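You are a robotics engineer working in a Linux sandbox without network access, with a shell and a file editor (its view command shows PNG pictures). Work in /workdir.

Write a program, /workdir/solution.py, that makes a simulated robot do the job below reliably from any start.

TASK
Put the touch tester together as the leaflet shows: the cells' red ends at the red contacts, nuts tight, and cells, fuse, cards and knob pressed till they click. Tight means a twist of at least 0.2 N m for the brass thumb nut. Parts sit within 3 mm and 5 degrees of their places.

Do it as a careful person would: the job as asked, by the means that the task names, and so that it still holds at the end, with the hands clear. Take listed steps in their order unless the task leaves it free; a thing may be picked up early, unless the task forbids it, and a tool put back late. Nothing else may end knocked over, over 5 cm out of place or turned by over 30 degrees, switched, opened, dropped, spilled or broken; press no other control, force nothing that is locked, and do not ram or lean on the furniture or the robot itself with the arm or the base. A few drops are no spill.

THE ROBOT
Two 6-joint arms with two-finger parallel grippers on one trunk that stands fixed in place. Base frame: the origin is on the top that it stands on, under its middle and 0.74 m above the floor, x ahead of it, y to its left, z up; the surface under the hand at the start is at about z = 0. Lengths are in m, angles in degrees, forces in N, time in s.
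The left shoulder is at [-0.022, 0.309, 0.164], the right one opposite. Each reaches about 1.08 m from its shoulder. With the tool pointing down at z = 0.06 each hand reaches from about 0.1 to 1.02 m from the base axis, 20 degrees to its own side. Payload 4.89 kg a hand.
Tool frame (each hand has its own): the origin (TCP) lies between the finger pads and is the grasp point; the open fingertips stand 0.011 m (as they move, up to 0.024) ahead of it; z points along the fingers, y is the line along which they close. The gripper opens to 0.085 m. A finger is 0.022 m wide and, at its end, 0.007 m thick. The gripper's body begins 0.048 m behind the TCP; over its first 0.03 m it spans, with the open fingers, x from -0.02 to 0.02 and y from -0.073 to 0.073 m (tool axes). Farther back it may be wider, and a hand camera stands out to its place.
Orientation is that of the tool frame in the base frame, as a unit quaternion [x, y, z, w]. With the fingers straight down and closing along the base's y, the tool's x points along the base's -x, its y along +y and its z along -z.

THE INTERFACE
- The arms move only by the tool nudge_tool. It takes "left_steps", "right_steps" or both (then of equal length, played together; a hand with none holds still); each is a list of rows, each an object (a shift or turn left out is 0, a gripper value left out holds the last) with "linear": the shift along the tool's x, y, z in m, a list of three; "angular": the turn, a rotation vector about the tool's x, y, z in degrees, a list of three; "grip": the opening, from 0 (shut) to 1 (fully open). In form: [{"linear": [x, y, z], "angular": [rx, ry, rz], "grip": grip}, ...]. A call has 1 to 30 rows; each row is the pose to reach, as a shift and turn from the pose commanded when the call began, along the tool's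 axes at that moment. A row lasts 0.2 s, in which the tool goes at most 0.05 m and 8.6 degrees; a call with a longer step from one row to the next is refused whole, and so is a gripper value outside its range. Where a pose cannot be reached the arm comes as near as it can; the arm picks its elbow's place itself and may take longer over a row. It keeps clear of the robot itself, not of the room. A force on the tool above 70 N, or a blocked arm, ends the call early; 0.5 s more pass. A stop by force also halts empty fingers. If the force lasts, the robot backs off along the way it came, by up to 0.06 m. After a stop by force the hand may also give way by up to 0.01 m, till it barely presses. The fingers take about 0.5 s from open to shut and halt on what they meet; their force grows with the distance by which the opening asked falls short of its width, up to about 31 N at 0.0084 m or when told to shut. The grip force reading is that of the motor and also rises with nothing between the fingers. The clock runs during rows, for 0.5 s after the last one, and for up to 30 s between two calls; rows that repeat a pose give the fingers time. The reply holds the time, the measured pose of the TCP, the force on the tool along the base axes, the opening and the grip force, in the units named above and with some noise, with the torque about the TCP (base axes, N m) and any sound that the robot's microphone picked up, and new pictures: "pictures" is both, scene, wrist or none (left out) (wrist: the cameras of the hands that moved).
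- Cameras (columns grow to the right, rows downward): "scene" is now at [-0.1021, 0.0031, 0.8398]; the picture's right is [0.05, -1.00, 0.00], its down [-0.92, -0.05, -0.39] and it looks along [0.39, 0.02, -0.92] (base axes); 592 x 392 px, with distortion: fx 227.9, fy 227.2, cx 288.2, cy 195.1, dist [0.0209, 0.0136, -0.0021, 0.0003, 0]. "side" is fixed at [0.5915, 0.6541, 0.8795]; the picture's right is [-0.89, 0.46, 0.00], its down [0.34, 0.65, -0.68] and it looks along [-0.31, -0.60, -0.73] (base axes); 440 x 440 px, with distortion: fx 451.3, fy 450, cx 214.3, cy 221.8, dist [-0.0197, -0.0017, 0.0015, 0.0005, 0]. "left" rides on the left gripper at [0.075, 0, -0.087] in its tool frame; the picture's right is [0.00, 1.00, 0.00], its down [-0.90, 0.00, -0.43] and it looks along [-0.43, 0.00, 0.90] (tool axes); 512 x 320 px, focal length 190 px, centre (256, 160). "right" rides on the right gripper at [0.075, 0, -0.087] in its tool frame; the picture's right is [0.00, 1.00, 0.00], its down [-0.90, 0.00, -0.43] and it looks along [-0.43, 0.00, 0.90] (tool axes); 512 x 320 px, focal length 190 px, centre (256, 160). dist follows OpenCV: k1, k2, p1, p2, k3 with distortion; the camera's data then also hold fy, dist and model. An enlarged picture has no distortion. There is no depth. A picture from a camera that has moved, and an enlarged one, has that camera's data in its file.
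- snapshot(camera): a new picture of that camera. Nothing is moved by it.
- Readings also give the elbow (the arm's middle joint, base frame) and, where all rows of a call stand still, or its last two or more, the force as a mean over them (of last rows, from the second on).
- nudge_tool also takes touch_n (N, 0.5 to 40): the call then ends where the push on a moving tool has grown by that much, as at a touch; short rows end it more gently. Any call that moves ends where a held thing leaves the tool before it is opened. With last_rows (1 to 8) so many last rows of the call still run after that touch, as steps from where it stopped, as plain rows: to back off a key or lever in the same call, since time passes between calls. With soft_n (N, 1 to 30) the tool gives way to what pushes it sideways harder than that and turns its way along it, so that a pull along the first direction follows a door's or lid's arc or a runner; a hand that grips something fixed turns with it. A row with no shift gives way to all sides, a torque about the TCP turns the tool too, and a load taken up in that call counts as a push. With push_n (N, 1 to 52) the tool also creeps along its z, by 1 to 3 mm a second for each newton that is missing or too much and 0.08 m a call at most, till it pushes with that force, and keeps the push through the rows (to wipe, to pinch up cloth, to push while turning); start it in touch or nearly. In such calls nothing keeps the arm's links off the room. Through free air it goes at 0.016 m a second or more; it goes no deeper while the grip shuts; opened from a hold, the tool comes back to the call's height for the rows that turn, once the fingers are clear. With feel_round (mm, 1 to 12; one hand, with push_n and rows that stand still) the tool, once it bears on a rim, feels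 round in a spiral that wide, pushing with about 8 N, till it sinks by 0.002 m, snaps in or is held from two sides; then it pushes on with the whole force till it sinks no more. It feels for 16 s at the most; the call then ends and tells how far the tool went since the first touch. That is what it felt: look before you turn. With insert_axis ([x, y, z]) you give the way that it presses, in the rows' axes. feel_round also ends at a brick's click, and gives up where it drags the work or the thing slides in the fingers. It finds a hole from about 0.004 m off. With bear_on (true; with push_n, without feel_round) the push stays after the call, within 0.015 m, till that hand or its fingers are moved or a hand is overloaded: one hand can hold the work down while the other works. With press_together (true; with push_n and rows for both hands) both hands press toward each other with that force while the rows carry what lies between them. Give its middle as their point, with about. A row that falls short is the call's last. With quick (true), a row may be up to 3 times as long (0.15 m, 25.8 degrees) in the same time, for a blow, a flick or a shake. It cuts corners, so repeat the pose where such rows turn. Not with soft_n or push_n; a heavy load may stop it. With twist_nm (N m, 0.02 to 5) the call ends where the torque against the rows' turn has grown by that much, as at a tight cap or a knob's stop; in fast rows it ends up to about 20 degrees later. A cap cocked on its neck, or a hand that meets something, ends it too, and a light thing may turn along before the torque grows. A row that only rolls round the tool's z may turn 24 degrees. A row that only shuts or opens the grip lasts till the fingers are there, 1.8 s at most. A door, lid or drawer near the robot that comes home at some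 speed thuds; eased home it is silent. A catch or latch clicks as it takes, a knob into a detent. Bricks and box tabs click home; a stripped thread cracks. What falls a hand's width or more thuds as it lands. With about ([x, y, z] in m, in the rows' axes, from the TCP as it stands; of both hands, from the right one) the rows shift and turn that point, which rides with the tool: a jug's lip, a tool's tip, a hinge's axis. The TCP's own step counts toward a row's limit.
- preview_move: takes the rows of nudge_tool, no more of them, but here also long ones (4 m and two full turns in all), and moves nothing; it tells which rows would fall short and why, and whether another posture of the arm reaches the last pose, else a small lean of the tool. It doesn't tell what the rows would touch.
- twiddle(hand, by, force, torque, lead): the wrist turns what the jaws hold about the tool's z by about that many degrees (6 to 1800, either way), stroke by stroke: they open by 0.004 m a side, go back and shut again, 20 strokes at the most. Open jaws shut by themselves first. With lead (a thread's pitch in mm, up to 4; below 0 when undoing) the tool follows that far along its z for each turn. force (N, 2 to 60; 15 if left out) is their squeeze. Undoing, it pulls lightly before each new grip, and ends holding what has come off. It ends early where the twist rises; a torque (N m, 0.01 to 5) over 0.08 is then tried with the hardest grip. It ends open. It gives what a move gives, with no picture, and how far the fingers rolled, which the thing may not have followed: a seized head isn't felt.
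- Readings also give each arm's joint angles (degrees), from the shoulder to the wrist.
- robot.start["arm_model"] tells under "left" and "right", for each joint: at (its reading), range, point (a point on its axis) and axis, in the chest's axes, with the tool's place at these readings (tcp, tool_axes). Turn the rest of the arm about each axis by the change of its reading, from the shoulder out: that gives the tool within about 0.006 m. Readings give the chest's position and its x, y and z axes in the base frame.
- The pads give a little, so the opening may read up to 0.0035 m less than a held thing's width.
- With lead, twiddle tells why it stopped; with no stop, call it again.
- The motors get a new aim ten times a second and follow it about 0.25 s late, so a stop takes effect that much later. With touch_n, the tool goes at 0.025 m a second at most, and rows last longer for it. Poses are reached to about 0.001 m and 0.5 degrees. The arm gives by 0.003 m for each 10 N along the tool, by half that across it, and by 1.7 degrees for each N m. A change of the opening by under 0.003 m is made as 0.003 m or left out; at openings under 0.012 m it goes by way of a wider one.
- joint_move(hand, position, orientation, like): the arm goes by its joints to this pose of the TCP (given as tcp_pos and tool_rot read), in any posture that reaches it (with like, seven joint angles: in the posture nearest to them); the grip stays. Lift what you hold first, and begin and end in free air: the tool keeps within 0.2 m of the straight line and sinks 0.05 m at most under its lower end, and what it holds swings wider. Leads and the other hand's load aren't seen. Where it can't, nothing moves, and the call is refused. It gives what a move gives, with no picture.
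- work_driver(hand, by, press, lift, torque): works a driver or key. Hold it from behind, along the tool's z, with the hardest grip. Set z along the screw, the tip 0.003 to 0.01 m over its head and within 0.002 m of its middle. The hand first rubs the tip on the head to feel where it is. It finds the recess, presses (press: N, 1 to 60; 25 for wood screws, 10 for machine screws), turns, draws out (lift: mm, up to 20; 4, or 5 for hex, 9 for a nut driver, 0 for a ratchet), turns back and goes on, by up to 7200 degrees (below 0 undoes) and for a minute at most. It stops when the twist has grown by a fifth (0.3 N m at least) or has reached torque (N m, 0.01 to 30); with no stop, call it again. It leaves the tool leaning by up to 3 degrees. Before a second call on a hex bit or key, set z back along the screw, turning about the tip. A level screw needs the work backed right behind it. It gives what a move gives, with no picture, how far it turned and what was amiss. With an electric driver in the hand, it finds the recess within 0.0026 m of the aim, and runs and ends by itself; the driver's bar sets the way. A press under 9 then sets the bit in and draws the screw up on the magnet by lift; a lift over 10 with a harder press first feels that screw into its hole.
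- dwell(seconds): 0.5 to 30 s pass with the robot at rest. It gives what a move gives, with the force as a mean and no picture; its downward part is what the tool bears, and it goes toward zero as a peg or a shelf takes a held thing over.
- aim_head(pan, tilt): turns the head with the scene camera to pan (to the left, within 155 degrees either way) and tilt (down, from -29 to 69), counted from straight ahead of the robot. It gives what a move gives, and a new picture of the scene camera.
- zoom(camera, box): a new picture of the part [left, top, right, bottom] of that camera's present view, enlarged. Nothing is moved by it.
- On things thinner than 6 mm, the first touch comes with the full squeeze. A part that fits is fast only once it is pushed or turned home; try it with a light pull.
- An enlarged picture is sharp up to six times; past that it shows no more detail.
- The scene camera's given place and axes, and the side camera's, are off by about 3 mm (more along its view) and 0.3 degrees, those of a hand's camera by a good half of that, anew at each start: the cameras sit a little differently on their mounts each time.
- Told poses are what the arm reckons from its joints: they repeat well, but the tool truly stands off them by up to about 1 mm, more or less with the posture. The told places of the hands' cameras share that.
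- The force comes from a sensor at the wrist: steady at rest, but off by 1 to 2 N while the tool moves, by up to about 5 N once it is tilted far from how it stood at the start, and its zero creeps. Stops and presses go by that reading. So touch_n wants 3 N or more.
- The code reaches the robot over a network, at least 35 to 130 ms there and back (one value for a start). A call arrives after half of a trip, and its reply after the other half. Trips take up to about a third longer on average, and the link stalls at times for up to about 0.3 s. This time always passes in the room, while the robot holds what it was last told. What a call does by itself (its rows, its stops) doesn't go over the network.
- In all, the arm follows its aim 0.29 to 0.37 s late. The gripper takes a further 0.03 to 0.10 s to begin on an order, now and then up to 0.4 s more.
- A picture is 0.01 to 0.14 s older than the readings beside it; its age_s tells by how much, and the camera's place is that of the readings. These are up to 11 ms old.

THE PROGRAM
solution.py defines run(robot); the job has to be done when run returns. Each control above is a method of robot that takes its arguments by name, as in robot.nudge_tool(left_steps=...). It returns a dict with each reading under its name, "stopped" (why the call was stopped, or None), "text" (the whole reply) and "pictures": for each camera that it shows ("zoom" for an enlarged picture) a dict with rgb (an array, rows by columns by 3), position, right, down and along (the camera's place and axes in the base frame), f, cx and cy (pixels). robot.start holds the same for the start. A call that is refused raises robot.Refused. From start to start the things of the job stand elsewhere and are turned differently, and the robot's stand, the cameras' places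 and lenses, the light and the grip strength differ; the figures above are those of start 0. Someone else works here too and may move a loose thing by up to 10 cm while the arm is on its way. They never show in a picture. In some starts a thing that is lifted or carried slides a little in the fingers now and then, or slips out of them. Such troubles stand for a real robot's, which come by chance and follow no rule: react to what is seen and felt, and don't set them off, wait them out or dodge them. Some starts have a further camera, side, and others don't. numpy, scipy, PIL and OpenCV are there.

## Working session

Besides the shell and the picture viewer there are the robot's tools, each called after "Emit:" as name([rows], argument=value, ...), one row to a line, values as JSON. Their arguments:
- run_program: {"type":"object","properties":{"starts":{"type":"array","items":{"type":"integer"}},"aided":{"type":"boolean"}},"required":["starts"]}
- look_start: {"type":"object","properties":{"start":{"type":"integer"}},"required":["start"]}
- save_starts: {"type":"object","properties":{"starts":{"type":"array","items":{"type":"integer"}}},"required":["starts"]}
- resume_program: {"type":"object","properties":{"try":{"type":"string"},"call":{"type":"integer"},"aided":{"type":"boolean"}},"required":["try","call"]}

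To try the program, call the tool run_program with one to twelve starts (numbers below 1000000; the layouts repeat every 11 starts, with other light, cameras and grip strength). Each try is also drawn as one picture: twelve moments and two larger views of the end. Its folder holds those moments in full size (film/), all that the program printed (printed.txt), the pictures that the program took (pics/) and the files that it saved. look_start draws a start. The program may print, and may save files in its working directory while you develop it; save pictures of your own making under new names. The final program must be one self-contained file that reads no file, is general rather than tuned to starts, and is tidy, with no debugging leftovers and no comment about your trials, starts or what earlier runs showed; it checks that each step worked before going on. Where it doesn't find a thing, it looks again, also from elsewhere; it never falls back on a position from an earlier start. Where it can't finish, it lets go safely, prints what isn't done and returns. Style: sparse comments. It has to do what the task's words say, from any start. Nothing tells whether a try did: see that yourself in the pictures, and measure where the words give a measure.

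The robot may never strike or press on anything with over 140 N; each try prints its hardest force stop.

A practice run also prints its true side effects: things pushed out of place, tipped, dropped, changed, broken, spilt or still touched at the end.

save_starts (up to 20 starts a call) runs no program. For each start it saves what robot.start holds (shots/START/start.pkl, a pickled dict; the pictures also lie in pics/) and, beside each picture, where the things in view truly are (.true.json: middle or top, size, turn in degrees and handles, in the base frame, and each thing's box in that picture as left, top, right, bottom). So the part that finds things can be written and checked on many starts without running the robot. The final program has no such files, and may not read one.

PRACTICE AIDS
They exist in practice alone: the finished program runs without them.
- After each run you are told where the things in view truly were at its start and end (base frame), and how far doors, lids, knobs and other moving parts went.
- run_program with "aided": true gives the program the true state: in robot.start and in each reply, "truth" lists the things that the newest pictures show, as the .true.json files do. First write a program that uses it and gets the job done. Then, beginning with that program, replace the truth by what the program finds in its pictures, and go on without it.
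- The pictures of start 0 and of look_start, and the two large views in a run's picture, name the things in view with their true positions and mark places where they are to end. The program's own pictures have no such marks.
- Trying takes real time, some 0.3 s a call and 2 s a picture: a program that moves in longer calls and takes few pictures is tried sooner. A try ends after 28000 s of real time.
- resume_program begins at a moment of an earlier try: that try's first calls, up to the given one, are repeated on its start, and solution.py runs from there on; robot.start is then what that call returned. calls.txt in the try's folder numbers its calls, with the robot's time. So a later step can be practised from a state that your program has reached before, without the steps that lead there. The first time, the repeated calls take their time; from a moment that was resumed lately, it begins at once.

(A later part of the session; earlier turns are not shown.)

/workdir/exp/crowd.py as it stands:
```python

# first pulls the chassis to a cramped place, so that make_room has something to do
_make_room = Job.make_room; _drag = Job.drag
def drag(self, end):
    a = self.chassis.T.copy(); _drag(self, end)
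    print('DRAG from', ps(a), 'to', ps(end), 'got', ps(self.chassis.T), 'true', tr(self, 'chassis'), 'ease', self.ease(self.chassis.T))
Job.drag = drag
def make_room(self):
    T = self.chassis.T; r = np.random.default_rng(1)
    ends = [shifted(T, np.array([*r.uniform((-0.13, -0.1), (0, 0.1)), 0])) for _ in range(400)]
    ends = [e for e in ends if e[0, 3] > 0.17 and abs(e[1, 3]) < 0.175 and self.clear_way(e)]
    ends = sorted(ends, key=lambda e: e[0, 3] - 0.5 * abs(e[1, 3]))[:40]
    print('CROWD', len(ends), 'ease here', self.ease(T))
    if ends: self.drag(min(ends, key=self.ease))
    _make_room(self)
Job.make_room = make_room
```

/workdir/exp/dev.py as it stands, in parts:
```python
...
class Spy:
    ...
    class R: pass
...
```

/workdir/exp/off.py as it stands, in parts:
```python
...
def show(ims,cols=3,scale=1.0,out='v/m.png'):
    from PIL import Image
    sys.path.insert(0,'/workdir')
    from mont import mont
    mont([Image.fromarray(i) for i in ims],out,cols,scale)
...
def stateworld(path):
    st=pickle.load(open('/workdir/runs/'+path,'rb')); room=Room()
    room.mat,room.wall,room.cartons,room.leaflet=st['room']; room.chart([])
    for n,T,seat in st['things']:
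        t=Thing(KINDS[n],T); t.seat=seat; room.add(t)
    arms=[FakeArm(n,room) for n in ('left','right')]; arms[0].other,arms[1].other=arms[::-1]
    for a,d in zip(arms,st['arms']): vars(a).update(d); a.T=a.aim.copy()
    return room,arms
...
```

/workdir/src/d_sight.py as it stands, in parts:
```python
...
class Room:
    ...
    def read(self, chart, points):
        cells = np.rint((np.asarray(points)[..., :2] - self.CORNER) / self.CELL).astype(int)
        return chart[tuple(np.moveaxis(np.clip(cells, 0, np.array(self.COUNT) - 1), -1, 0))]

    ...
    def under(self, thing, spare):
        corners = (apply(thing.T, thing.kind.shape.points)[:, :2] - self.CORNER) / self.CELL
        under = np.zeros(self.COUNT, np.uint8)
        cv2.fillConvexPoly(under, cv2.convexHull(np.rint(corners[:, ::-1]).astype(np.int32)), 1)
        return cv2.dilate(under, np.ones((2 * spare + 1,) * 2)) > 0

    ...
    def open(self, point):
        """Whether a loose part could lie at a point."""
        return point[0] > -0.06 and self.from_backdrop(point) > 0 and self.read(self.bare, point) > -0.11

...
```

Emit:
run_program(starts=[125,126,127,128,129,130,131,132,133,134,135], aided=true)

```text
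start 125: the program ran to its end; ended at 1445 s after 787 calls; force stops 0; side effects: none; picture: runs/054_start125/film.png
truly, at the start (base frame, m): touch tester chassis middle [0.306, -0.057, 0.026], turned 178.0 degrees; main board middle [0.068, -0.134, 0.028], turned -146.0 degrees; tester cover middle [0.198, 0.223, 0.014], turned -171.0 degrees; cell middle [0.303, -0.42, 0.013], turned -3.0 degrees; cell middle [0.402, -0.4, 0.009], turned 12.0 degrees; fuse middle [0.358, -0.265, 0.003], turned -152.0 degrees; brass thumb nut middle [0.194, 0.394, 0.007], turned -33.0 degrees; brass thumb nut middle [0.319, 0.423, 0.007], turned -95.0 degrees; round knob middle [0.403, 0.342, 0.008], turned 100.0 degrees; red model card middle [0.3, -0.245, 0.026], turned -94.0 degrees; blue model card middle [0.294, -0.34, 0.026], turned -94.0 degrees; yellow model card middle [0.296, -0.308, 0.026], turned -94.0 degrees; white model card middle [0.302, -0.214, 0.026], turned -94.0 degrees; sealed cragfil carton middle [0.617, -0.485, 0.052], turned -92.0 degrees; tester leaflet middle [0.592, -0.062, 0.133], turned -84.0 degrees; sealed cragfil carton middle [0.621, -0.355, 0.052], turned -89.0 degrees
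truly, at the end (base frame, m): touch tester chassis middle [0.245, -0.014, 0.026], turned -179.0 degrees; main board middle [0.245, -0.045, 0.034], turned -179.0 degrees; tester cover middle [0.245, -0.014, 0.05], turned -180.0 degrees; cell middle [0.193, 0.037, 0.021], turned -179.0 degrees; cell middle [0.297, 0.038, 0.021], turned -179.0 degrees; fuse middle [0.245, 0.038, 0.021], turned 0.0 degrees; brass thumb nut middle [0.333, 0.007, 0.046], turned -79.0 degrees; brass thumb nut middle [0.157, 0.005, 0.046], turned 159.0 degrees; round knob middle [0.185, -0.045, 0.049], turned 64.0 degrees; red model card middle [0.295, -0.044, 0.041], turned 0.0 degrees; blue model card middle [0.267, -0.044, 0.041], turned 0.0 degrees; yellow model card middle [0.239, -0.045, 0.041], turned 0.0 degrees; white model card middle [0.211, -0.045, 0.041], turned 0.0 degrees; sealed ampelvo carton middle [0.615, 0.515, 0.051], turned -90.0 degrees; sealed cragfil carton middle [0.617, -0.485, 0.052], turned -92.0 degrees; cell rest middle [0.287, -0.417, 0.007], turned -96.0 degrees
left 0 setbacks 1 real 1488 []

start 126: the program ran to its end; ended at 1454 s after 762 calls; force stops 0; side effects: none; picture: runs/054_start126/film.png
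truly, at the start (base frame, m): touch tester chassis middle [0.175, -0.152, 0.026], turned -168.0 degrees; main board middle [0.199, -0.512, 0.031], turned 4.0 degrees; tester cover middle [0.244, 0.132, 0.014], turned -102.0 degrees; cell middle [0.231, -0.612, 0.009], turned 132.0 degrees; cell middle [0.336, -0.578, 0.009], turned 18.0 degrees; fuse middle [0.347, -0.464, 0.003], turned -13.0 degrees; brass thumb nut middle [0.071, 0.237, 0.007], turned 60.0 degrees; brass thumb nut middle [0.32, 0.313, 0.007], turned 165.0 degrees; round knob middle [0.383, 0.223, 0.008], turned 109.0 degrees; red model card middle [0.362, -0.235, 0.026], turned -88.0 degrees; blue model card middle [0.365, -0.331, 0.026], turned -88.0 degrees; yellow model card middle [0.364, -0.299, 0.026], turned -88.0 degrees; white model card middle [0.36, -0.204, 0.026], turned -88.0 degrees; tester leaflet middle [0.531, -0.146, 0.133], turned -88.0 degrees; slotted card holder middle [0.363, -0.268, 0.009], turned -88.0 degrees; sealed cragfil carton middle [0.623, -0.71, 0.052], turned -88.0 degrees
truly, at the end (base frame, m): touch tester chassis middle [0.172, -0.17, 0.026], turned -167.0 degrees; main board middle [0.178, -0.198, 0.034], turned -167.0 degrees; tester cover middle [0.172, -0.17, 0.05], turned -167.0 degrees; cell middle [0.211, -0.107, 0.021], turned -167.0 degrees; fuse middle [0.16, -0.119, 0.021], turned 13.0 degrees; brass thumb nut middle [0.253, -0.13, 0.046], turned 61.0 degrees; brass thumb nut middle [0.081, -0.17, 0.046], turned 61.0 degrees; round knob middle [0.12, -0.212, 0.049], turned 79.0 degrees; red model card middle [0.228, -0.187, 0.041], turned 13.0 degrees; blue model card middle [0.2, -0.193, 0.041], turned 13.0 degrees; yellow model card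 middle [0.173, -0.2, 0.041], turned 13.0 degrees; white model card middle [0.145, -0.206, 0.041], turned 13.0 degrees; sealed cragfil carton middle [0.617, -0.585, 0.052], turned -92.0 degrees; sealed cragfil carton middle [0.621, -0.455, 0.052], turned -89.0 degrees; sealed ampelvo carton middle [0.615, 0.415, 0.051], turned -90.0 degrees; cell rest middle [0.207, -0.525, 0.007], turned -101.0 degrees
left 0 setbacks 0 real 1557 []

start 127: the program ran to its end; ended at 1452 s after 782 calls; force stops 0; side effects: none; picture: runs/054_start127/film.png
truly, at the start (base frame, m): touch tester chassis middle [0.296, -0.053, 0.026], turned -100.0 degrees; main board middle [0.087, -0.216, 0.031], turned -170.0 degrees; tester cover middle [0.329, 0.231, 0.014], turned 90.0 degrees; cell middle [0.355, -0.543, 0.009], turned -104.0 degrees; cell middle [0.428, -0.395, 0.009], turned 78.0 degrees; fuse middle [0.385, -0.245, 0.003], turned 77.0 degrees; brass thumb nut middle [0.096, 0.298, 0.007], turned 39.0 degrees; brass thumb nut middle [0.173, 0.187, 0.007], turned -100.0 degrees; round knob middle [0.192, 0.453, 0.008], turned 48.0 degrees; red model card middle [0.308, -0.242, 0.026], turned -90.0 degrees; blue model card middle [0.308, -0.338, 0.026], turned -90.0 degrees; yellow model card middle [0.308, -0.306, 0.026], turned -90.0 degrees; white model card middle [0.308, -0.211, 0.026], turned -90.0 degrees; tester leaflet middle [0.588, -0.051, 0.133], turned -87.0 degrees; cell rest middle [0.253, -0.425, 0.007], turned -90.0 degrees; sealed cragfil carton middle [0.617, -0.485, 0.052], turned -92.0 degrees
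truly, at the end (base frame, m): touch tester chassis middle [0.251, -0.074, 0.026], turned -99.0 degrees; main board middle [0.281, -0.079, 0.034], turned -99.0 degrees; tester cover middle [0.252, -0.075, 0.05], turned -99.0 degrees; cell middle [0.208, -0.015, 0.021], turned -99.0 degrees; cell middle [0.192, -0.118, 0.021], turned -98.0 degrees; fuse middle [0.2, -0.067, 0.021], turned -99.0 degrees; brass thumb nut middle [0.218, -0.158, 0.046], turned 30.0 degrees; round knob middle [0.272, -0.138, 0.049], turned 103.0 degrees; red model card middle [0.288, -0.029, 0.041], turned -99.0 degrees; blue model card middle [0.284, -0.057, 0.041], turned -98.0 degrees; yellow model card middle [0.28, -0.084, 0.041], turned -99.0 degrees; white model card middle [0.276, -0.112, 0.041], turned -99.0 degrees; sealed ampelvo carton middle [0.615, 0.515, 0.051], turned -90.0 degrees; sealed cragfil carton middle [0.617, -0.485, 0.052], turned -92.0 degrees; sealed cragfil carton middle [0.623, -0.61, 0.052], turned -88.0 degrees; cell rest middle [0.253, -0.425, 0.007], turned -90.0 degrees
left 0 setbacks 1 real 1502 []

start 128: the program ran to its end; ended at 739 s after 495 calls; force stops 0; side effects: none; picture: runs/054_start128/film.png
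truly, at the start (base frame, m): touch tester chassis middle [0.22, 0.141, 0.026], turned -84.0 degrees; main board middle [0.124, -0.093, 0.025], turned -174.0 degrees; tester cover middle [0.297, 0.407, 0.014], turned 77.0 degrees; cell middle [0.11, -0.201, 0.009], turned 25.0 degrees; cell middle [0.249, -0.305, 0.009], turned -34.0 degrees; fuse middle [0.247, -0.076, 0.008], turned 0.0 degrees; brass thumb nut middle [0.257, 0.572, 0.007], turned 31.0 degrees; brass thumb nut middle [0.339, 0.57, 0.007], turned -79.0 degrees; round knob middle [0.382, 0.62, 0.008], turned 126.0 degrees; red model card middle [0.373, 0.02, 0.026], turned -90.0 degrees; blue model card middle [0.372, -0.076, 0.026], turned -90.0 degrees; yellow model card middle [0.372, -0.044, 0.026], turned -90.0 degrees; white model card middle [0.373, 0.051, 0.026], turned -90.0 degrees; sealed ampelvo carton middle [0.619, 0.59, 0.051], turned -88.0 degrees; sealed ampelvo carton middle [0.611, 0.46, 0.051], turned -92.0 degrees; sealed ampelvo carton middle [0.615, 0.715, 0.051], turned -90.0 degrees
truly, at the end (base frame, m): touch tester chassis middle [0.174, 0.16, 0.026], turned -85.0 degrees; main board middle [0.203, 0.163, 0.034], turned -85.0 degrees; tester cover middle [0.173, 0.16, 0.05], turned -85.0 degrees; cell middle [0.127, 0.104, 0.021], turned -85.0 degrees; cell middle [0.117, 0.207, 0.021], turned -85.0 degrees; fuse middle [0.122, 0.156, 0.021], turned -85.0 degrees; brass thumb nut middle [0.257, 0.572, 0.007], turned 31.0 degrees; brass thumb nut middle [0.146, 0.246, 0.052], turned 155.0 degrees; round knob middle [0.382, 0.62, 0.008], turned 126.0 degrees; red model card middle [0.373, 0.02, 0.026], turned -90.0 degrees; blue model card middle [0.372, -0.076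, 0.026], turned -90.0 degrees; yellow model card middle [0.372, -0.044, 0.026], turned -90.0 degrees; white model card middle [0.373, 0.051, 0.026], turned -90.0 degrees; sealed ampelvo carton middle [0.611, 0.46, 0.051], turned -92.0 degrees; sealed ampelvo carton middle [0.619, 0.59, 0.051], turned -88.0 degrees; sealed cragfil carton middle [0.623, -0.41, 0.052], turned -88.0 degrees
left 8 setbacks 19 real 711 ['Stopped: the nut could not be fitted. Not fitted: nut, nut, ']

start 129: the program ran to its end; ended at 1387 s after 792 calls; force stops 0; side effects: none; picture: runs/054_start129/film.png
truly, at the start (base frame, m): touch tester chassis middle [0.229, 0.039, 0.026], turned -10.0 degrees; main board middle [0.096, -0.174, 0.02], turned 118.0 degrees; tester cover middle [0.234, 0.28, 0.014], turned -94.0 degrees; cell middle [0.401, -0.417, 0.009], turned -133.0 degrees; cell middle [0.416, -0.243, 0.009], turned 23.0 degrees; fuse middle [0.383, -0.155, 0.003], turned -159.0 degrees; brass thumb nut middle [0.243, 0.55, 0.007], turned -168.0 degrees; round knob middle [0.161, 0.482, 0.008], turned 78.0 degrees; red model card middle [0.308, -0.142, 0.026], turned -90.0 degrees; blue model card middle [0.308, -0.238, 0.026], turned -90.0 degrees; yellow model card middle [0.308, -0.206, 0.026], turned -90.0 degrees; white model card middle [0.308, -0.111, 0.026], turned -90.0 degrees; tester leaflet middle [0.56, 0.04, 0.133], turned -78.0 degrees; sealed cragfil carton middle [0.617, -0.385, 0.052], turned -92.0 degrees; sealed cragfil carton middle [0.621, -0.255, 0.052], turned -89.0 degrees; sealed cragfil carton middle [0.623, -0.51, 0.052], turned -88.0 degrees
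truly, at the end (base frame, m): touch tester chassis middle [0.207, 0.07, 0.026], turned -11.0 degrees; main board middle [0.212, 0.099, 0.034], turned -11.0 degrees; tester cover middle [0.206, 0.07, 0.05], turned -11.0 degrees; cell middle [0.248, 0.009, 0.021], turned -11.0 degrees; cell middle [0.146, 0.029, 0.021], turned -10.0 degrees; fuse middle [0.197, 0.019, 0.021], turned 169.0 degrees; brass thumb nut middle [0.116, 0.067, 0.046], turned 105.0 degrees; brass thumb nut middle [0.289, 0.034, 0.046], turned 76.0 degrees; round knob middle [0.271, 0.088, 0.049], turned 69.0 degrees; red model card middle [0.163, 0.109, 0.041], turned -11.0 degrees; blue model card middle [0.191, 0.103, 0.041], turned -10.0 degrees; yellow model card middle [0.218, 0.098, 0.041], turned -11.0 degrees; white model card middle [0.246, 0.093, 0.041], turned -10.0 degrees; sealed ampelvo carton middle [0.619, 0.49, 0.051], turned -88.0 degrees; sealed cragfil carton middle [0.623, -0.51, 0.052], turned -88.0 degrees; sealed ampelvo carton middle [0.615, 0.615, 0.051], turned -90.0 degrees
left 0 setbacks 1 real 1464 []

start 130: the program ran to its end; ended at 1528 s after 846 calls; force stops 0; side effects: none; picture: runs/054_start130/film.png
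truly, at the start (base frame, m): touch tester chassis middle [0.257, 0.155, 0.026], turned 81.0 degrees; main board middle [0.142, -0.101, 0.026], turned -10.0 degrees; tester cover middle [0.247, 0.406, 0.014], turned -96.0 degrees; cell middle [0.126, -0.243, 0.013], turned -18.0 degrees; cell middle [0.47, -0.149, 0.009], turned 165.0 degrees; fuse middle [0.378, -0.039, 0.003], turned 79.0 degrees; brass thumb nut middle [0.217, 0.6, 0.007], turned -49.0 degrees; brass thumb nut middle [0.465, 0.462, 0.007], turned -16.0 degrees; round knob middle [0.323, 0.587, 0.008], turned -56.0 degrees; red model card middle [0.308, -0.038, 0.026], turned -84.0 degrees; blue model card middle [0.318, -0.134, 0.026], turned -84.0 degrees; yellow model card middle [0.315, -0.102, 0.026], turned -84.0 degrees; white model card middle [0.305, -0.007, 0.026], turned -84.0 degrees; sealed ampelvo carton middle [0.611, 0.46, 0.051], turned -92.0 degrees; tester leaflet middle [0.559, 0.165, 0.133], turned -94.0 degrees; sealed ampelvo carton middle [0.619, 0.59, 0.051], turned -88.0 degrees
truly, at the end (base frame, m): touch tester chassis middle [0.232, 0.159, 0.026], turned 81.0 degrees; main board middle [0.202, 0.163, 0.034], turned 81.0 degrees; tester cover middle [0.232, 0.159, 0.05], turned 82.0 degrees; cell middle [0.291, 0.202, 0.021], turned 81.0 degrees; cell middle [0.276, 0.1, 0.021], turned 82.0 degrees; fuse middle [0.284, 0.151, 0.021], turned 82.0 degrees; brass thumb nut middle [0.265, 0.243, 0.046], turned -138.0 degrees; brass thumb nut middle [0.239, 0.069, 0.046], turned -83.0 degrees; round knob middle [0.211, 0.223, 0.049], turned 159.0 degrees; red model card middle [0.195, 0.114, 0.041], turned -98.0 degrees; blue model card middle [0.199, 0.141, 0.041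], turned -98.0 degrees; yellow model card middle [0.203, 0.169, 0.041], turned -98.0 degrees; white model card middle [0.207, 0.197, 0.041], turned -98.0 degrees; sealed ampelvo carton middle [0.611, 0.46, 0.051], turned -92.0 degrees; sealed ampelvo carton middle [0.619, 0.59, 0.051], turned -88.0 degrees; sealed cragfil carton middle [0.623, -0.41, 0.052], turned -88.0 degrees
left 0 setbacks 0 real 1576 []

start 131: the program ran to its end; ended at 1677 s after 834 calls; force stops 0; side effects: none; picture: runs/054_start131/film.png
truly, at the start (base frame, m): touch tester chassis middle [0.295, -0.161, 0.026], turned -94.0 degrees; main board middle [0.069, -0.584, 0.02], turned 84.0 degrees; tester cover middle [0.224, 0.131, 0.014], turned -110.0 degrees; cell middle [0.301, -0.588, 0.009], turned -41.0 degrees; cell middle [0.471, -0.497, 0.009], turned 83.0 degrees; fuse middle [0.386, -0.306, 0.003], turned -26.0 degrees; brass thumb nut middle [0.209, 0.341, 0.007], turned -160.0 degrees; brass thumb nut middle [0.46, 0.211, 0.007], turned -62.0 degrees; round knob middle [0.168, 0.292, 0.008], turned 54.0 degrees; red model card middle [0.304, -0.35, 0.026], turned -91.0 degrees; blue model card middle [0.303, -0.446, 0.026], turned -91.0 degrees; yellow model card middle [0.304, -0.414, 0.026], turned -91.0 degrees; white model card middle [0.304, -0.319, 0.026], turned -91.0 degrees; tester leaflet middle [0.553, -0.156, 0.133], turned -79.0 degrees; sealed ampelvo carton middle [0.611, 0.16, 0.051], turned -92.0 degrees; cell rest middle [0.158, -0.515, 0.007], turned -79.0 degrees
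truly, at the end (base frame, m): touch tester chassis middle [0.284, -0.161, 0.026], turned -95.0 degrees; main board middle [0.314, -0.164, 0.034], turned -95.0 degrees; tester cover middle [0.283, -0.161, 0.05], turned -95.0 degrees; cell middle [0.237, -0.105, 0.021], turned -95.0 degrees; cell middle [0.227, -0.208, 0.021], turned -95.0 degrees; fuse middle [0.232, -0.157, 0.021], turned 85.0 degrees; brass thumb nut middle [0.272, -0.072, 0.046], turned 145.0 degrees; brass thumb nut middle [0.256, -0.247, 0.046], turned 159.0 degrees; round knob middle [0.308, -0.223, 0.049], turned 165.0 degrees; red model card middle [0.318, -0.114, 0.041], turned -95.0 degrees; blue model card middle [0.316, -0.141, 0.041], turned -95.0 degrees; yellow model card middle [0.313, -0.169, 0.041], turned -95.0 degrees; white model card middle [0.311, -0.197, 0.041], turned -95.0 degrees; sealed cragfil carton middle [0.617, -0.585, 0.052], turned -93.0 degrees; sealed cragfil carton middle [0.621, -0.455, 0.052], turned -89.0 degrees; slotted card holder middle [0.304, -0.382, 0.009], turned -90.0 degrees
left 0 setbacks 1 real 1772 []

start 132: the program ran to its end; ended at 940 s after 918 calls; force stops 0; side effects: touch fuse is still touched; picture: runs/054_start132/film.png
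truly, at the start (base frame, m): touch tester chassis middle [0.29, -0.072, 0.026], turned 2.0 degrees; main board middle [0.388, -0.285, 0.018], turned 83.0 degrees; tester cover middle [0.19, 0.16, 0.014], turned -80.0 degrees; cell middle [0.349, -0.478, 0.009], turned 29.0 degrees; cell middle [0.434, -0.414, 0.009], turned 166.0 degrees; brass thumb nut middle [0.171, 0.34, 0.007], turned 112.0 degrees; brass thumb nut middle [0.262, 0.338, 0.007], turned 140.0 degrees; round knob middle [0.218, 0.45, 0.008], turned -176.0 degrees; red model card middle [0.308, -0.242, 0.026], turned -90.0 degrees; blue model card middle [0.308, -0.338, 0.026], turned -90.0 degrees; yellow model card middle [0.308, -0.306, 0.026], turned -90.0 degrees; white model card middle [0.308, -0.211, 0.026], turned -90.0 degrees; tester leaflet middle [0.583, -0.031, 0.133], turned -81.0 degrees; sealed cragfil carton middle [0.617, -0.485, 0.052], turned -92.0 degrees; sealed cragfil carton middle [0.621, -0.355, 0.052], turned -89.0 degrees; sealed cragfil carton middle [0.623, -0.61, 0.052], turned -88.0 degrees
truly, at the end (base frame, m): touch tester chassis middle [0.273, -0.085, 0.026], turned 3.0 degrees; main board middle [0.272, -0.055, 0.034], turned 3.0 degrees; tester cover middle [0.19, 0.16, 0.014], turned -80.0 degrees; cell middle [0.327, -0.135, 0.021], turned 2.0 degrees; cell middle [0.224, -0.14, 0.021], turned 3.0 degrees; fuse middle [0.404, -0.52, 0.319], turned -90.0 degrees; brass thumb nut middle [0.171, 0.34, 0.007], turned 112.0 degrees; brass thumb nut middle [0.262, 0.338, 0.007], turned 140.0 degrees; round knob middle [0.218, 0.45, 0.008], turned -176.0 degrees; red model card middle [0.308, -0.242, 0.026], turned -90.0 degrees; blue model card middle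 [0.308, -0.338, 0.026], turned -90.0 degrees; yellow model card middle [0.308, -0.306, 0.026], turned -90.0 degrees; white model card middle [0.308, -0.211, 0.026], turned -90.0 degrees; sealed ampelvo carton middle [0.615, 0.515, 0.051], turned -90.0 degrees; sealed cragfil carton middle [0.617, -0.485, 0.052], turned -92.0 degrees; sealed cragfil carton middle [0.623, -0.61, 0.052], turned -88.0 degrees
left 10 setbacks 1 real 972 ['Stopped: the fuse cannot be found. Not fitted: fuse, cover, ']

start 133: the program ran to its end; ended at 1506 s after 852 calls; force stops 0; side effects: none; picture: runs/054_start133/film.png
truly, at the start (base frame, m): touch tester chassis middle [0.218, 0.006, 0.026], turned -18.0 degrees; main board middle [0.04, -0.215, 0.028], turned -3.0 degrees; tester cover middle [0.219, 0.249, 0.014], turned -88.0 degrees; cell middle [0.288, -0.458, 0.009], turned -126.0 degrees; cell middle [0.345, -0.406, 0.009], turned 40.0 degrees; fuse middle [0.362, -0.248, 0.003], turned 127.0 degrees; brass thumb nut middle [0.289, 0.418, 0.007], turned -91.0 degrees; brass thumb nut middle [0.24, 0.515, 0.007], turned -4.0 degrees; round knob middle [0.349, 0.426, 0.008], turned -157.0 degrees; red model card middle [0.247, -0.183, 0.026], turned -87.0 degrees; blue model card middle [0.252, -0.279, 0.026], turned -87.0 degrees; yellow model card middle [0.25, -0.247, 0.026], turned -87.0 degrees; white model card middle [0.246, -0.152, 0.026], turned -87.0 degrees; tester leaflet middle [0.514, 0.011, 0.133], turned -104.0 degrees; sealed cragfil carton middle [0.571, -0.305, 0.052], turned -89.0 degrees; sealed ampelvo carton middle [0.561, 0.31, 0.051], turned -92.0 degrees
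truly, at the end (base frame, m): touch tester chassis middle [0.219, -0.005, 0.026], turned -18.0 degrees; main board middle [0.228, 0.024, 0.034], turned -18.0 degrees; tester cover middle [0.219, -0.005, 0.05], turned -18.0 degrees; cell middle [0.252, -0.07, 0.021], turned -18.0 degrees; cell middle [0.153, -0.038, 0.021], turned -18.0 degrees; fuse middle [0.203, -0.054, 0.021], turned 162.0 degrees; brass thumb nut middle [0.296, -0.051, 0.046], turned -157.0 degrees; brass thumb nut middle [0.129, 0.004, 0.046], turned -127.0 degrees; round knob middle [0.285, 0.005, 0.049], turned 127.0 degrees; red model card middle [0.181, 0.04, 0.041], turned -19.0 degrees; blue model card middle [0.208, 0.031, 0.041], turned -18.0 degrees; yellow model card middle [0.234, 0.022, 0.041], turned -18.0 degrees; white model card middle [0.26, 0.013, 0.041], turned -18.0 degrees; sealed ampelvo carton middle [0.565, 0.565, 0.051], turned -90.0 degrees; sealed cragfil carton middle [0.573, -0.56, 0.052], turned -88.0 degrees; sealed ampelvo carton middle [0.569, 0.44, 0.051], turned -88.0 degrees
left 0 setbacks 3 real 1556 []

start 134: the program ran to its end; ended at 1326 s after 741 calls; force stops 0; side effects: none; picture: runs/054_start134/film.png
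truly, at the start (base frame, m): touch tester chassis middle [0.308, 0.058, 0.026], turned -82.0 degrees; main board middle [0.083, -0.174, 0.026], turned -84.0 degrees; tester cover middle [0.309, 0.31, 0.014], turned -7.0 degrees; cell middle [0.16, -0.343, 0.009], turned 65.0 degrees; cell middle [0.254, -0.208, 0.009], turned 116.0 degrees; fuse middle [0.293, -0.132, 0.003], turned -85.0 degrees; brass thumb nut middle [0.355, 0.555, 0.007], turned 74.0 degrees; brass thumb nut middle [0.376, 0.473, 0.007], turned 126.0 degrees; round knob middle [0.199, 0.441, 0.008], turned -107.0 degrees; red model card middle [0.387, -0.147, 0.026], turned -82.0 degrees; blue model card middle [0.401, -0.242, 0.026], turned -82.0 degrees; yellow model card middle [0.396, -0.21, 0.026], turned -82.0 degrees; white model card middle [0.382, -0.116, 0.026], turned -82.0 degrees; sealed cragfil carton middle [0.621, -0.255, 0.052], turned -89.0 degrees; sealed cragfil carton middle [0.617, -0.385, 0.052], turned -92.0 degrees; sealed ampelvo carton middle [0.611, 0.36, 0.051], turned -91.0 degrees
truly, at the end (base frame, m): touch tester chassis middle [0.227, 0.086, 0.026], turned -82.0 degrees; main board middle [0.257, 0.091, 0.034], turned -83.0 degrees; tester cover middle [0.227, 0.087, 0.05], turned -82.0 degrees; cell middle [0.183, 0.028, 0.021], turned -82.0 degrees; fuse middle [0.176, 0.08, 0.021], turned 98.0 degrees; brass thumb nut middle [0.219, -0.003, 0.046], turned -42.0 degrees; brass thumb nut middle [0.196, 0.171, 0.046], turned 34.0 degrees; round knob middle [0.265, 0.031, 0.049], turned -177.0 degrees; red model card middle [0.25, 0.141, 0.041], turned -83.0 degrees; blue model card middle [0.254, 0.113, 0.041], turned -82.0 degrees; yellow model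 card middle [0.258, 0.085, 0.041], turned -82.0 degrees; white model card middle [0.261, 0.058, 0.041], turned -82.0 degrees; sealed cragfil carton middle [0.623, -0.51, 0.052], turned -88.0 degrees; sealed ampelvo carton middle [0.619, 0.49, 0.051], turned -88.0 degrees; sealed ampelvo carton middle [0.615, 0.615, 0.051], turned -90.0 degrees; sealed cragfil carton middle [0.617, -0.385, 0.052], turned -92.0 degrees
left 0 setbacks 0 real 1489 []

start 135: the program ran to its end; ended at 1440 s after 791 calls; force stops 0; side effects: none; picture: runs/054_start135/film.png
truly, at the start (base frame, m): touch tester chassis middle [0.3, 0.01, 0.026], turned -91.0 degrees; main board middle [0.111, -0.165, 0.018], turned -88.0 degrees; tester cover middle [0.329, 0.267, 0.014], turned -13.0 degrees; cell middle [0.189, -0.377, 0.009], turned 67.0 degrees; cell middle [0.323, -0.445, 0.011], turned -66.0 degrees; fuse middle [0.434, -0.132, 0.003], turned 59.0 degrees; brass thumb nut middle [0.062, 0.19, 0.007], turned 105.0 degrees; brass thumb nut middle [0.22, 0.449, 0.007], turned 23.0 degrees; round knob middle [0.116, 0.317, 0.008], turned 15.0 degrees; red model card middle [0.322, -0.204, 0.026], turned -88.0 degrees; blue model card middle [0.326, -0.3, 0.026], turned -88.0 degrees; yellow model card middle [0.324, -0.268, 0.026], turned -88.0 degrees; white model card middle [0.32, -0.173, 0.026], turned -88.0 degrees; tester leaflet middle [0.574, -0.006, 0.133], turned -89.0 degrees; sealed cragfil carton middle [0.617, -0.435, 0.052], turned -92.0 degrees; cell rest middle [0.362, -0.388, 0.007], turned -81.0 degrees
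truly, at the end (base frame, m): touch tester chassis middle [0.282, 0.018, 0.026], turned -92.0 degrees; main board middle [0.313, 0.017, 0.034], turned -92.0 degrees; tester cover middle [0.283, 0.018, 0.05], turned -92.0 degrees; cell middle [0.232, 0.072, 0.021], turned -92.0 degrees; fuse middle [0.23, 0.02, 0.021], turned 89.0 degrees; brass thumb nut middle [0.26, -0.069, 0.046], turned 117.0 degrees; brass thumb nut middle [0.265, 0.107, 0.046], turned -56.0 degrees; round knob middle [0.311, -0.043, 0.049], turned -37.0 degrees; red model card middle [0.314, 0.067, 0.041], turned -92.0 degrees; blue model card middle [0.313, 0.04, 0.041], turned -91.0 degrees; yellow model card middle [0.312, 0.011, 0.041], turned -92.0 degrees; white model card middle [0.312, -0.017, 0.041], turned -92.0 degrees; sealed ampelvo carton middle [0.615, 0.565, 0.051], turned -90.0 degrees; sealed cragfil carton middle [0.623, -0.56, 0.052], turned -88.0 degrees; cell rest middle [0.362, -0.388, 0.007], turned -81.0 degrees; sealed cragfil carton middle [0.617, -0.435, 0.052], turned -92.0 degrees
left 0 setbacks 0 real 1451 []
```

```bash
cd /workdir
grep -h "CROWD\|DRAG" runs/054_start*/log.txt | sed 's/\[ *-*0\. *-*0\. *\(-*[0-9.]*\)\]/\1/g' | cut -c1-200; grep -h "Trying" runs/054_start{125,127,129,131,133}/log.txt | cut -c1-100; awk '/## 3 /,0' runs/054_start132/log.txt | cut -c1-230 | head -30; grep Trying runs/054_start128/log.txt | uniq -c | cut -c1-120
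```

```text
CROWD 40 ease here 150
DRAG from [305.9 -57.    0. ] 177.6 to [181.8  16.7   0. ] 177.6 got [246.1 -15.1   0. ] -179.4 true [([246.0, -15.0, 26.0], -179.0, 0)] ease 150
CROWD 5 ease here 150
DRAG from [ 175.3 -151.2    0. ] -167.8 to [ 170.8 -170.9    0. ] -167.8 got [ 172.6 -168.1    0. ] -168.5 true [([172.0, -169.0, 26.0], -168.0, 0)] ease 150
CROWD 40 ease here 150
DRAG from [295.4 -53.6   0. ] -99.6 to [249.9 -79.9   0. ] -99.6 got [252.5 -75.    0. ] -98.4 true [([253.0, -75.0, 26.0], -99.0, 0)] ease 150
CROWD 33 ease here 150
DRAG from [219.9 140.1   0. ] -84. to [172.  163.4   0. ] -84. got [174.  159.4   0. ] -84.9 true [([174.0, 161.0, 26.0], -85.0, 0)] ease 0
CROWD 32 ease here 150
DRAG from [228.5  38.5   0. ] -10.5 to [180.7  61.8   0. ] -10.5 got [205.3  49.7   0. ] -10.8 true [([206.0, 49.0, 26.0], -11.0, 0)] ease 45
DRAG from [205.3  49.7   0. ] -10.8 to [205.3  71.7   0. ] -10.8 got [206.1  68.1   0. ] -10.3 true [([207.0, 69.0, 26.0], -10.0, 0)] ease 150
CROWD 40 ease here 150
DRAG from [256.9 154.5   0. ] 80.6 to [173.5 163.3   0. ] 80.6 got [233.6 157.3   0. ] 80.6 true [([234.0, 158.0, 26.0], 81.0, 0)] ease 150
CROWD 40 ease here 150
DRAG from [ 294.3 -161.8    0. ] -93.7 to [ 174.4 -164.1    0. ] -93.7 got [ 285.6 -161.9    0. ] -93.6 true [([287.0, -161.0, 26.0], -94.0, 0)] ease 150
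CROWD 33 ease here 150
DRAG from [290.4 -72.4   0. ] 2.3 to [ 258.3 -104.9    0. ] 2.3 got [274.  -85.4   0. ] 2.5 true [([273.0, -85.0, 26.0], 3.0, 0)] ease 150
CROWD 33 ease here 45
DRAG from [217.4   6.7   0. ] -17.7 to [171.8 -19.6   0. ] -17.7 got [203.8  -3.    0. ] -18.2 true [([204.0, -3.0, 26.0], -18.0, 0)] ease 0
DRAG from [203.8  -3.    0. ] -18.2 to [238.8  -3.    0. ] -18.2 got [209.8  -4.3   0. ] -18.1 true [([209.0, -4.0, 26.0], -18.0, 0)] ease 0
DRAG from [209.8  -4.3   0. ] -18.1 to [238.8  -3.    0. ] -18.2 got [220.5  -5.9   0. ] -17.9 true [([220.0, -6.0, 26.0], -18.0, 0)] ease 150
CROWD 40 ease here 150
DRAG from [307.9  58.8   0. ] -81.7 to [196.6 102.3   0. ] -81.7 got [228.6  86.3   0. ] -82.3 true [([229.0, 86.0, 26.0], -82.0, 0)] ease 150
CROWD 40 ease here 150
DRAG from [300.5   9.5   0. ] -91.4 to [176.   74.8   0. ] -91.4 got [284.1  16.3   0. ] -92. true [([283.0, 17.0, 26.0], -92.0, 0)] ease 150
Trying again: the fingers met something beside the cell.
Trying again: the nut slipped out of the fingers.
Trying again: there is no way to the nut.
Trying again: the fuse did not come between the pads.
Trying again: there is no way to the board.
Trying again: there is no way to the board.
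Trying again: the nut did not come between the pads.
## 3 fuse
 [251] inspect fuse right True [ 158.1 -266.6   19.9] [ -35.1 -176.5   -0. ] err [ 0.1 -0.6 -0.1]
  plan ('slide', 'right', 'w0.0', 'g2 t16') 18s at [-123.8 -175.5   21. ] [-3.910e+01 -1.756e+02  1.000e-01]
 [260] slid right to [ 164.5 -266.    19.4] [-3.500e+01 -1.761e+02  1.000e-01] wanted [ 166.1 -266.3   19.9] [ -35.1 -176.5   -0. ] F [0.5 0.4 0.9]
 [266] inspect fuse right False [ 164.5 -266.    19.4] [-3.500e+01 -1.761e+02  1.000e-01] err ?
 [268] inspect fuse left False [ 164.5 -266.    19.4] [-3.500e+01 -1.761e+02  1.000e-01] err ?
 [418] search fuse [ 276. -139.   20.] up [0.02 0.01 1.  ] true [([129.0, -691.0, 239.0], 105.0, 151)]
 [425] inspect fuse right False [ 276.3 -138.7    9.8] [ 0.9 -1.   2.3] err ?
 [435] inspect fuse left False [ 276.3 -138.7    9.8] [ 0.9 -1.   2.3] err ?
 [586] search fuse [ 276. -136.   20.] up [ 0.09 -0.03  1.  ] true [([128.0, -690.0, 240.0], 105.0, 152)]
 [593] inspect fuse right False [ 276.6 -136.6   10.3] [-1.4 -5.1  3.4] err ?
 [603] inspect fuse left False [ 276.6 -136.6   10.3] [-1.4 -5.1  3.4] err ?
 [752] search fuse [ 276. -136.   21.] up [ 0.08 -0.02  1.  ] true [([130.0, -691.0, 240.0], 105.0, 151)]
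 [759] inspect fuse right False [ 276.8 -136.3   11. ] [-1.  -4.3  1.5] err ?
 [767] inspect fuse left False [ 276.8 -136.3   11. ] [-1.  -4.3  1.5] err ?
Stopped: the fuse cannot be found. Not fitted: fuse, cover, nut, nut, red card, blue card, yellow card, white card, knob, blue card.
   (touch ['[-17.2 -15.3  -0.8] F [-5.1 -1.9 -0.1]', '[ 6.9  0.4 -3.6] F [-3.2 -1.5  9. ]'] w [16.8, 1.2] )
      1 Trying again: the cover slipped out of the fingers.
      1 Trying again: the cover would not go into its seat.
     16 Trying again: there is no room to turn the nut.
```

```bash
cd /workdir && grep -h "inspect chassis" runs/054_start131/log.txt | cut -c1-40; sed -n '80,104p' runs/054_start131/calls.txt | tr '\n' ';'; cat > exp/q15.py <<'E'
exec(open('/workdir/exp/off.py').read())
ims=[]
for p in sys.argv[1:]:
    room,arms=stateworld(p); im=np.zeros(room.COUNT+(3,),np.uint8); im[room.mat]=(0,110,110); im[room.bare<0]=(200,60,60)
    for t in room.things: im[room.under(t,0)]=(200,200,200)
    ims.append(np.ascontiguousarray(im[30:230,100:520][::-1,::-1]))
show(ims,2,1.5)
E
python exp/q15.py 054_start128/s1.st 053_start122/s1.st 054_start129/s1.st 054_start126/s1.st
```

```text
 [88] inspect chassis right True [ 294.3
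80 84.8 s zoom;81 84.9 s zoom;82 85.0 s zoom;83 103.8 s preview_move;84 107.8 s nudge_tool;85 107.8 s zoom;86 108.1 s preview_move;87 109.8 s nudge_tool;88 109.9 s zoom;89 116.1 s nudge_tool;90 116.2 s preview_move;91 121.1 s nudge_tool;92 122.2 s nudge_tool;93 123.6 s nudge_tool;94 126.3 s nudge_tool;95 128.0 s nudge_tool;96 129.5 s nudge_tool;97 132.0 s nudge_tool;98 134.1 s nudge_tool;99 134.3 s preview_move;100 135.8 s nudge_tool;101 136.9 s nudge_tool;102 137.0 s zoom;103 137.1 s zoom;104 137.1 s zoom;
```

View /workdir/v/m.png

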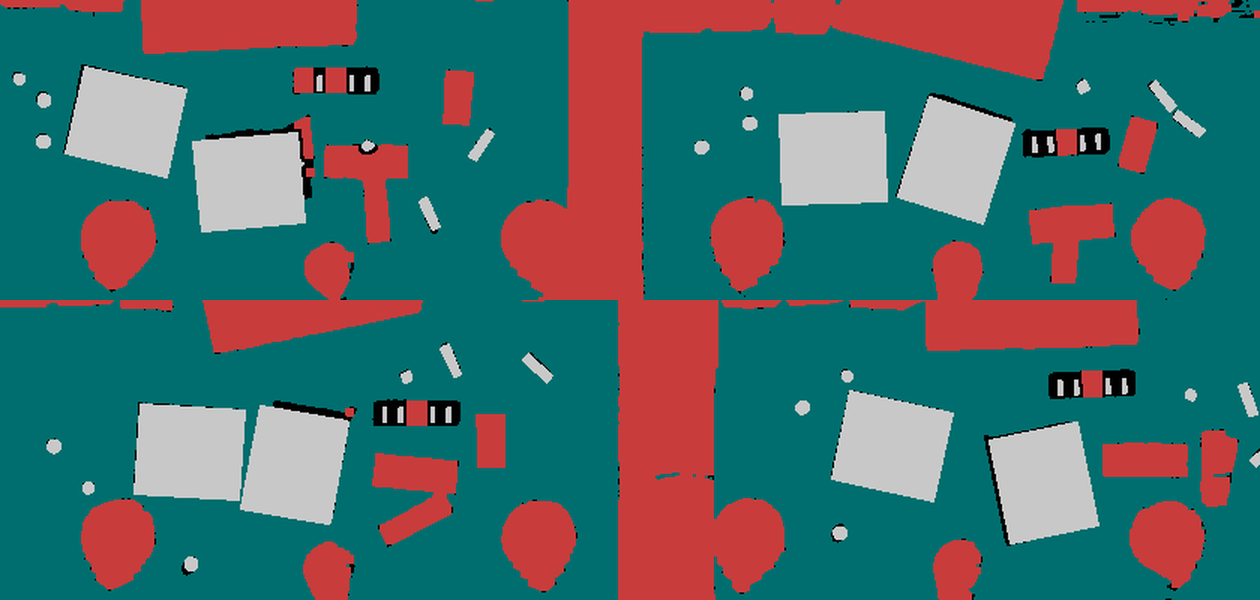

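```bash
cd /workdir && cat > solution.py <<'E'
import numpy as np
from scipy.spatial.transform import Rotation as R
def show(r,h):
    print([l[:60] for l in r['text'].split('\n') if l.startswith(('heard','stopped'))], np.round(np.array(r[h+'_tcp_pos'])*1000,1), r.get(h+'_mean force'), r[h+'_ft_force'], r[h+'_gripper_width'],
      [(np.round(np.array(t['centre'])*1000).tolist(),t.get('yaw'),t.get('tilt')) for t in r.get('truth',[]) if 'chassis' in t['name']])
def run(robot):
    r=robot.start; h=min(('left','right'),key=lambda h:r[h+'_tcp_pos'][2]); show(r,h)
    M=R.from_quat(r[h+'_tool_rot']).as_matrix()
    def go(d,n,**k):
        show(robot.nudge_tool(**{h+'_steps':[dict(linear=(M.T@np.array(d)*(i+1)/n/1000).tolist()) for i in range(n)]},pictures='wrist',**k),h)
    go((-15,0,0),8); go((-15,0,0),8); go((15,0,0),8); go((15,0,0),8); go((0,0,2),2); go((-15,0,0),8); go((30,0,0),10,touch_n=30);go((0,20,0),10,touch_n=30)
E
```

```text
(no output)
```

Emit:
resume_program(try="054_start131", call=95, aided=true)

```text
start 131: the program ran to its end; ended at 146 s after 8 calls; force stops 0; side effects: touch case is still touched; picture: runs/055_start131/film.png
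truly, at the start (base frame, m): touch tester chassis middle [0.295, -0.161, 0.026], turned -94.0 degrees; main board middle [0.069, -0.584, 0.02], turned 84.0 degrees; tester cover middle [0.224, 0.131, 0.014], turned -110.0 degrees; cell middle [0.301, -0.588, 0.009], turned -41.0 degrees; cell middle [0.471, -0.497, 0.009], turned 83.0 degrees; fuse middle [0.386, -0.306, 0.003], turned -26.0 degrees; brass thumb nut middle [0.209, 0.341, 0.007], turned -160.0 degrees; brass thumb nut middle [0.46, 0.211, 0.007], turned -62.0 degrees; round knob middle [0.168, 0.292, 0.008], turned 54.0 degrees; red model card middle [0.304, -0.35, 0.026], turned -91.0 degrees; blue model card middle [0.303, -0.446, 0.026], turned -91.0 degrees; yellow model card middle [0.304, -0.414, 0.026], turned -91.0 degrees; white model card middle [0.304, -0.319, 0.026], turned -91.0 degrees; tester leaflet middle [0.553, -0.156, 0.133], turned -79.0 degrees; sealed ampelvo carton middle [0.611, 0.16, 0.051], turned -92.0 degrees; cell rest middle [0.158, -0.515, 0.007], turned -79.0 degrees
truly, at the end (base frame, m): touch tester chassis middle [0.309, -0.149, 0.026], turned -97.0 degrees; main board middle [0.069, -0.584, 0.02], turned 84.0 degrees; tester cover middle [0.224, 0.131, 0.014], turned -110.0 degrees; cell middle [0.301, -0.588, 0.009], turned -41.0 degrees; cell middle [0.471, -0.497, 0.009], turned 83.0 degrees; fuse middle [0.386, -0.306, 0.003], turned -26.0 degrees; brass thumb nut middle [0.209, 0.341, 0.007], turned -160.0 degrees; brass thumb nut middle [0.46, 0.211, 0.007], turned -62.0 degrees; round knob middle [0.168, 0.292, 0.008], turned 54.0 degrees; red model card middle [0.304, -0.35, 0.026], turned -91.0 degrees; blue model card middle [0.303, -0.446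, 0.026], turned -91.0 degrees; yellow model card middle [0.304, -0.414, 0.026], turned -91.0 degrees; white model card middle [0.304, -0.319, 0.026], turned -91.0 degrees; ribbed board rest middle [0.213, -0.375, 0.007], turned -90.0 degrees; slotted card holder middle [0.304, -0.382, 0.009], turned -91.0 degrees; tester leaflet middle [0.553, -0.156, 0.133], turned -79.0 degrees
[] [ 205.9 -156.4   46.7] [-2.36, -0.81, 0.6] [-3.0, -0.8, 0.4] 0.0029 [([295.0, -161.0, 26.0], -94.0, 0)]
[] [ 193.3 -156.5   46.8] None [6.4, -1.2, 0.1] 0.0029 [([282.0, -161.0, 26.0], -94.0, 0)]
[] [ 178.5 -156.4   47.1] None [7.5, -1.6, 0.7] 0.0029 [([267.0, -161.0, 26.0], -93.0, 0)]
[] [ 188.3 -156.4   46.5] None [-11.8, 0.2, 1.9] 0.0029 [([277.0, -161.0, 26.0], -93.0, 0)]
[] [ 203.4 -156.8   45.9] None [-10.5, -0.6, 1.5] 0.0029 [([292.0, -162.0, 26.0], -94.0, 0)]
[] [ 204.  -156.7   46.1] None [-6.8, -0.2, -6.7] 0.0029 [([292.0, -162.0, 26.0], -93.0, 0)]
[] [ 192.3 -156.1   46.7] None [4.2, -0.4, -8.5] 0.0029 [([281.0, -161.0, 26.0], -93.0, 0)]
[] [ 219.1 -156.5   46.5] None [-6.3, 0.2, -6.5] 0.0029 [([307.0, -162.0, 26.0], -94.0, 0)]
[] [ 221.  -137.5   46.9] None [-1.6, -8.0, -3.1] 0.0035 [([309.0, -149.0, 26.0], -97.0, 0)]
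```

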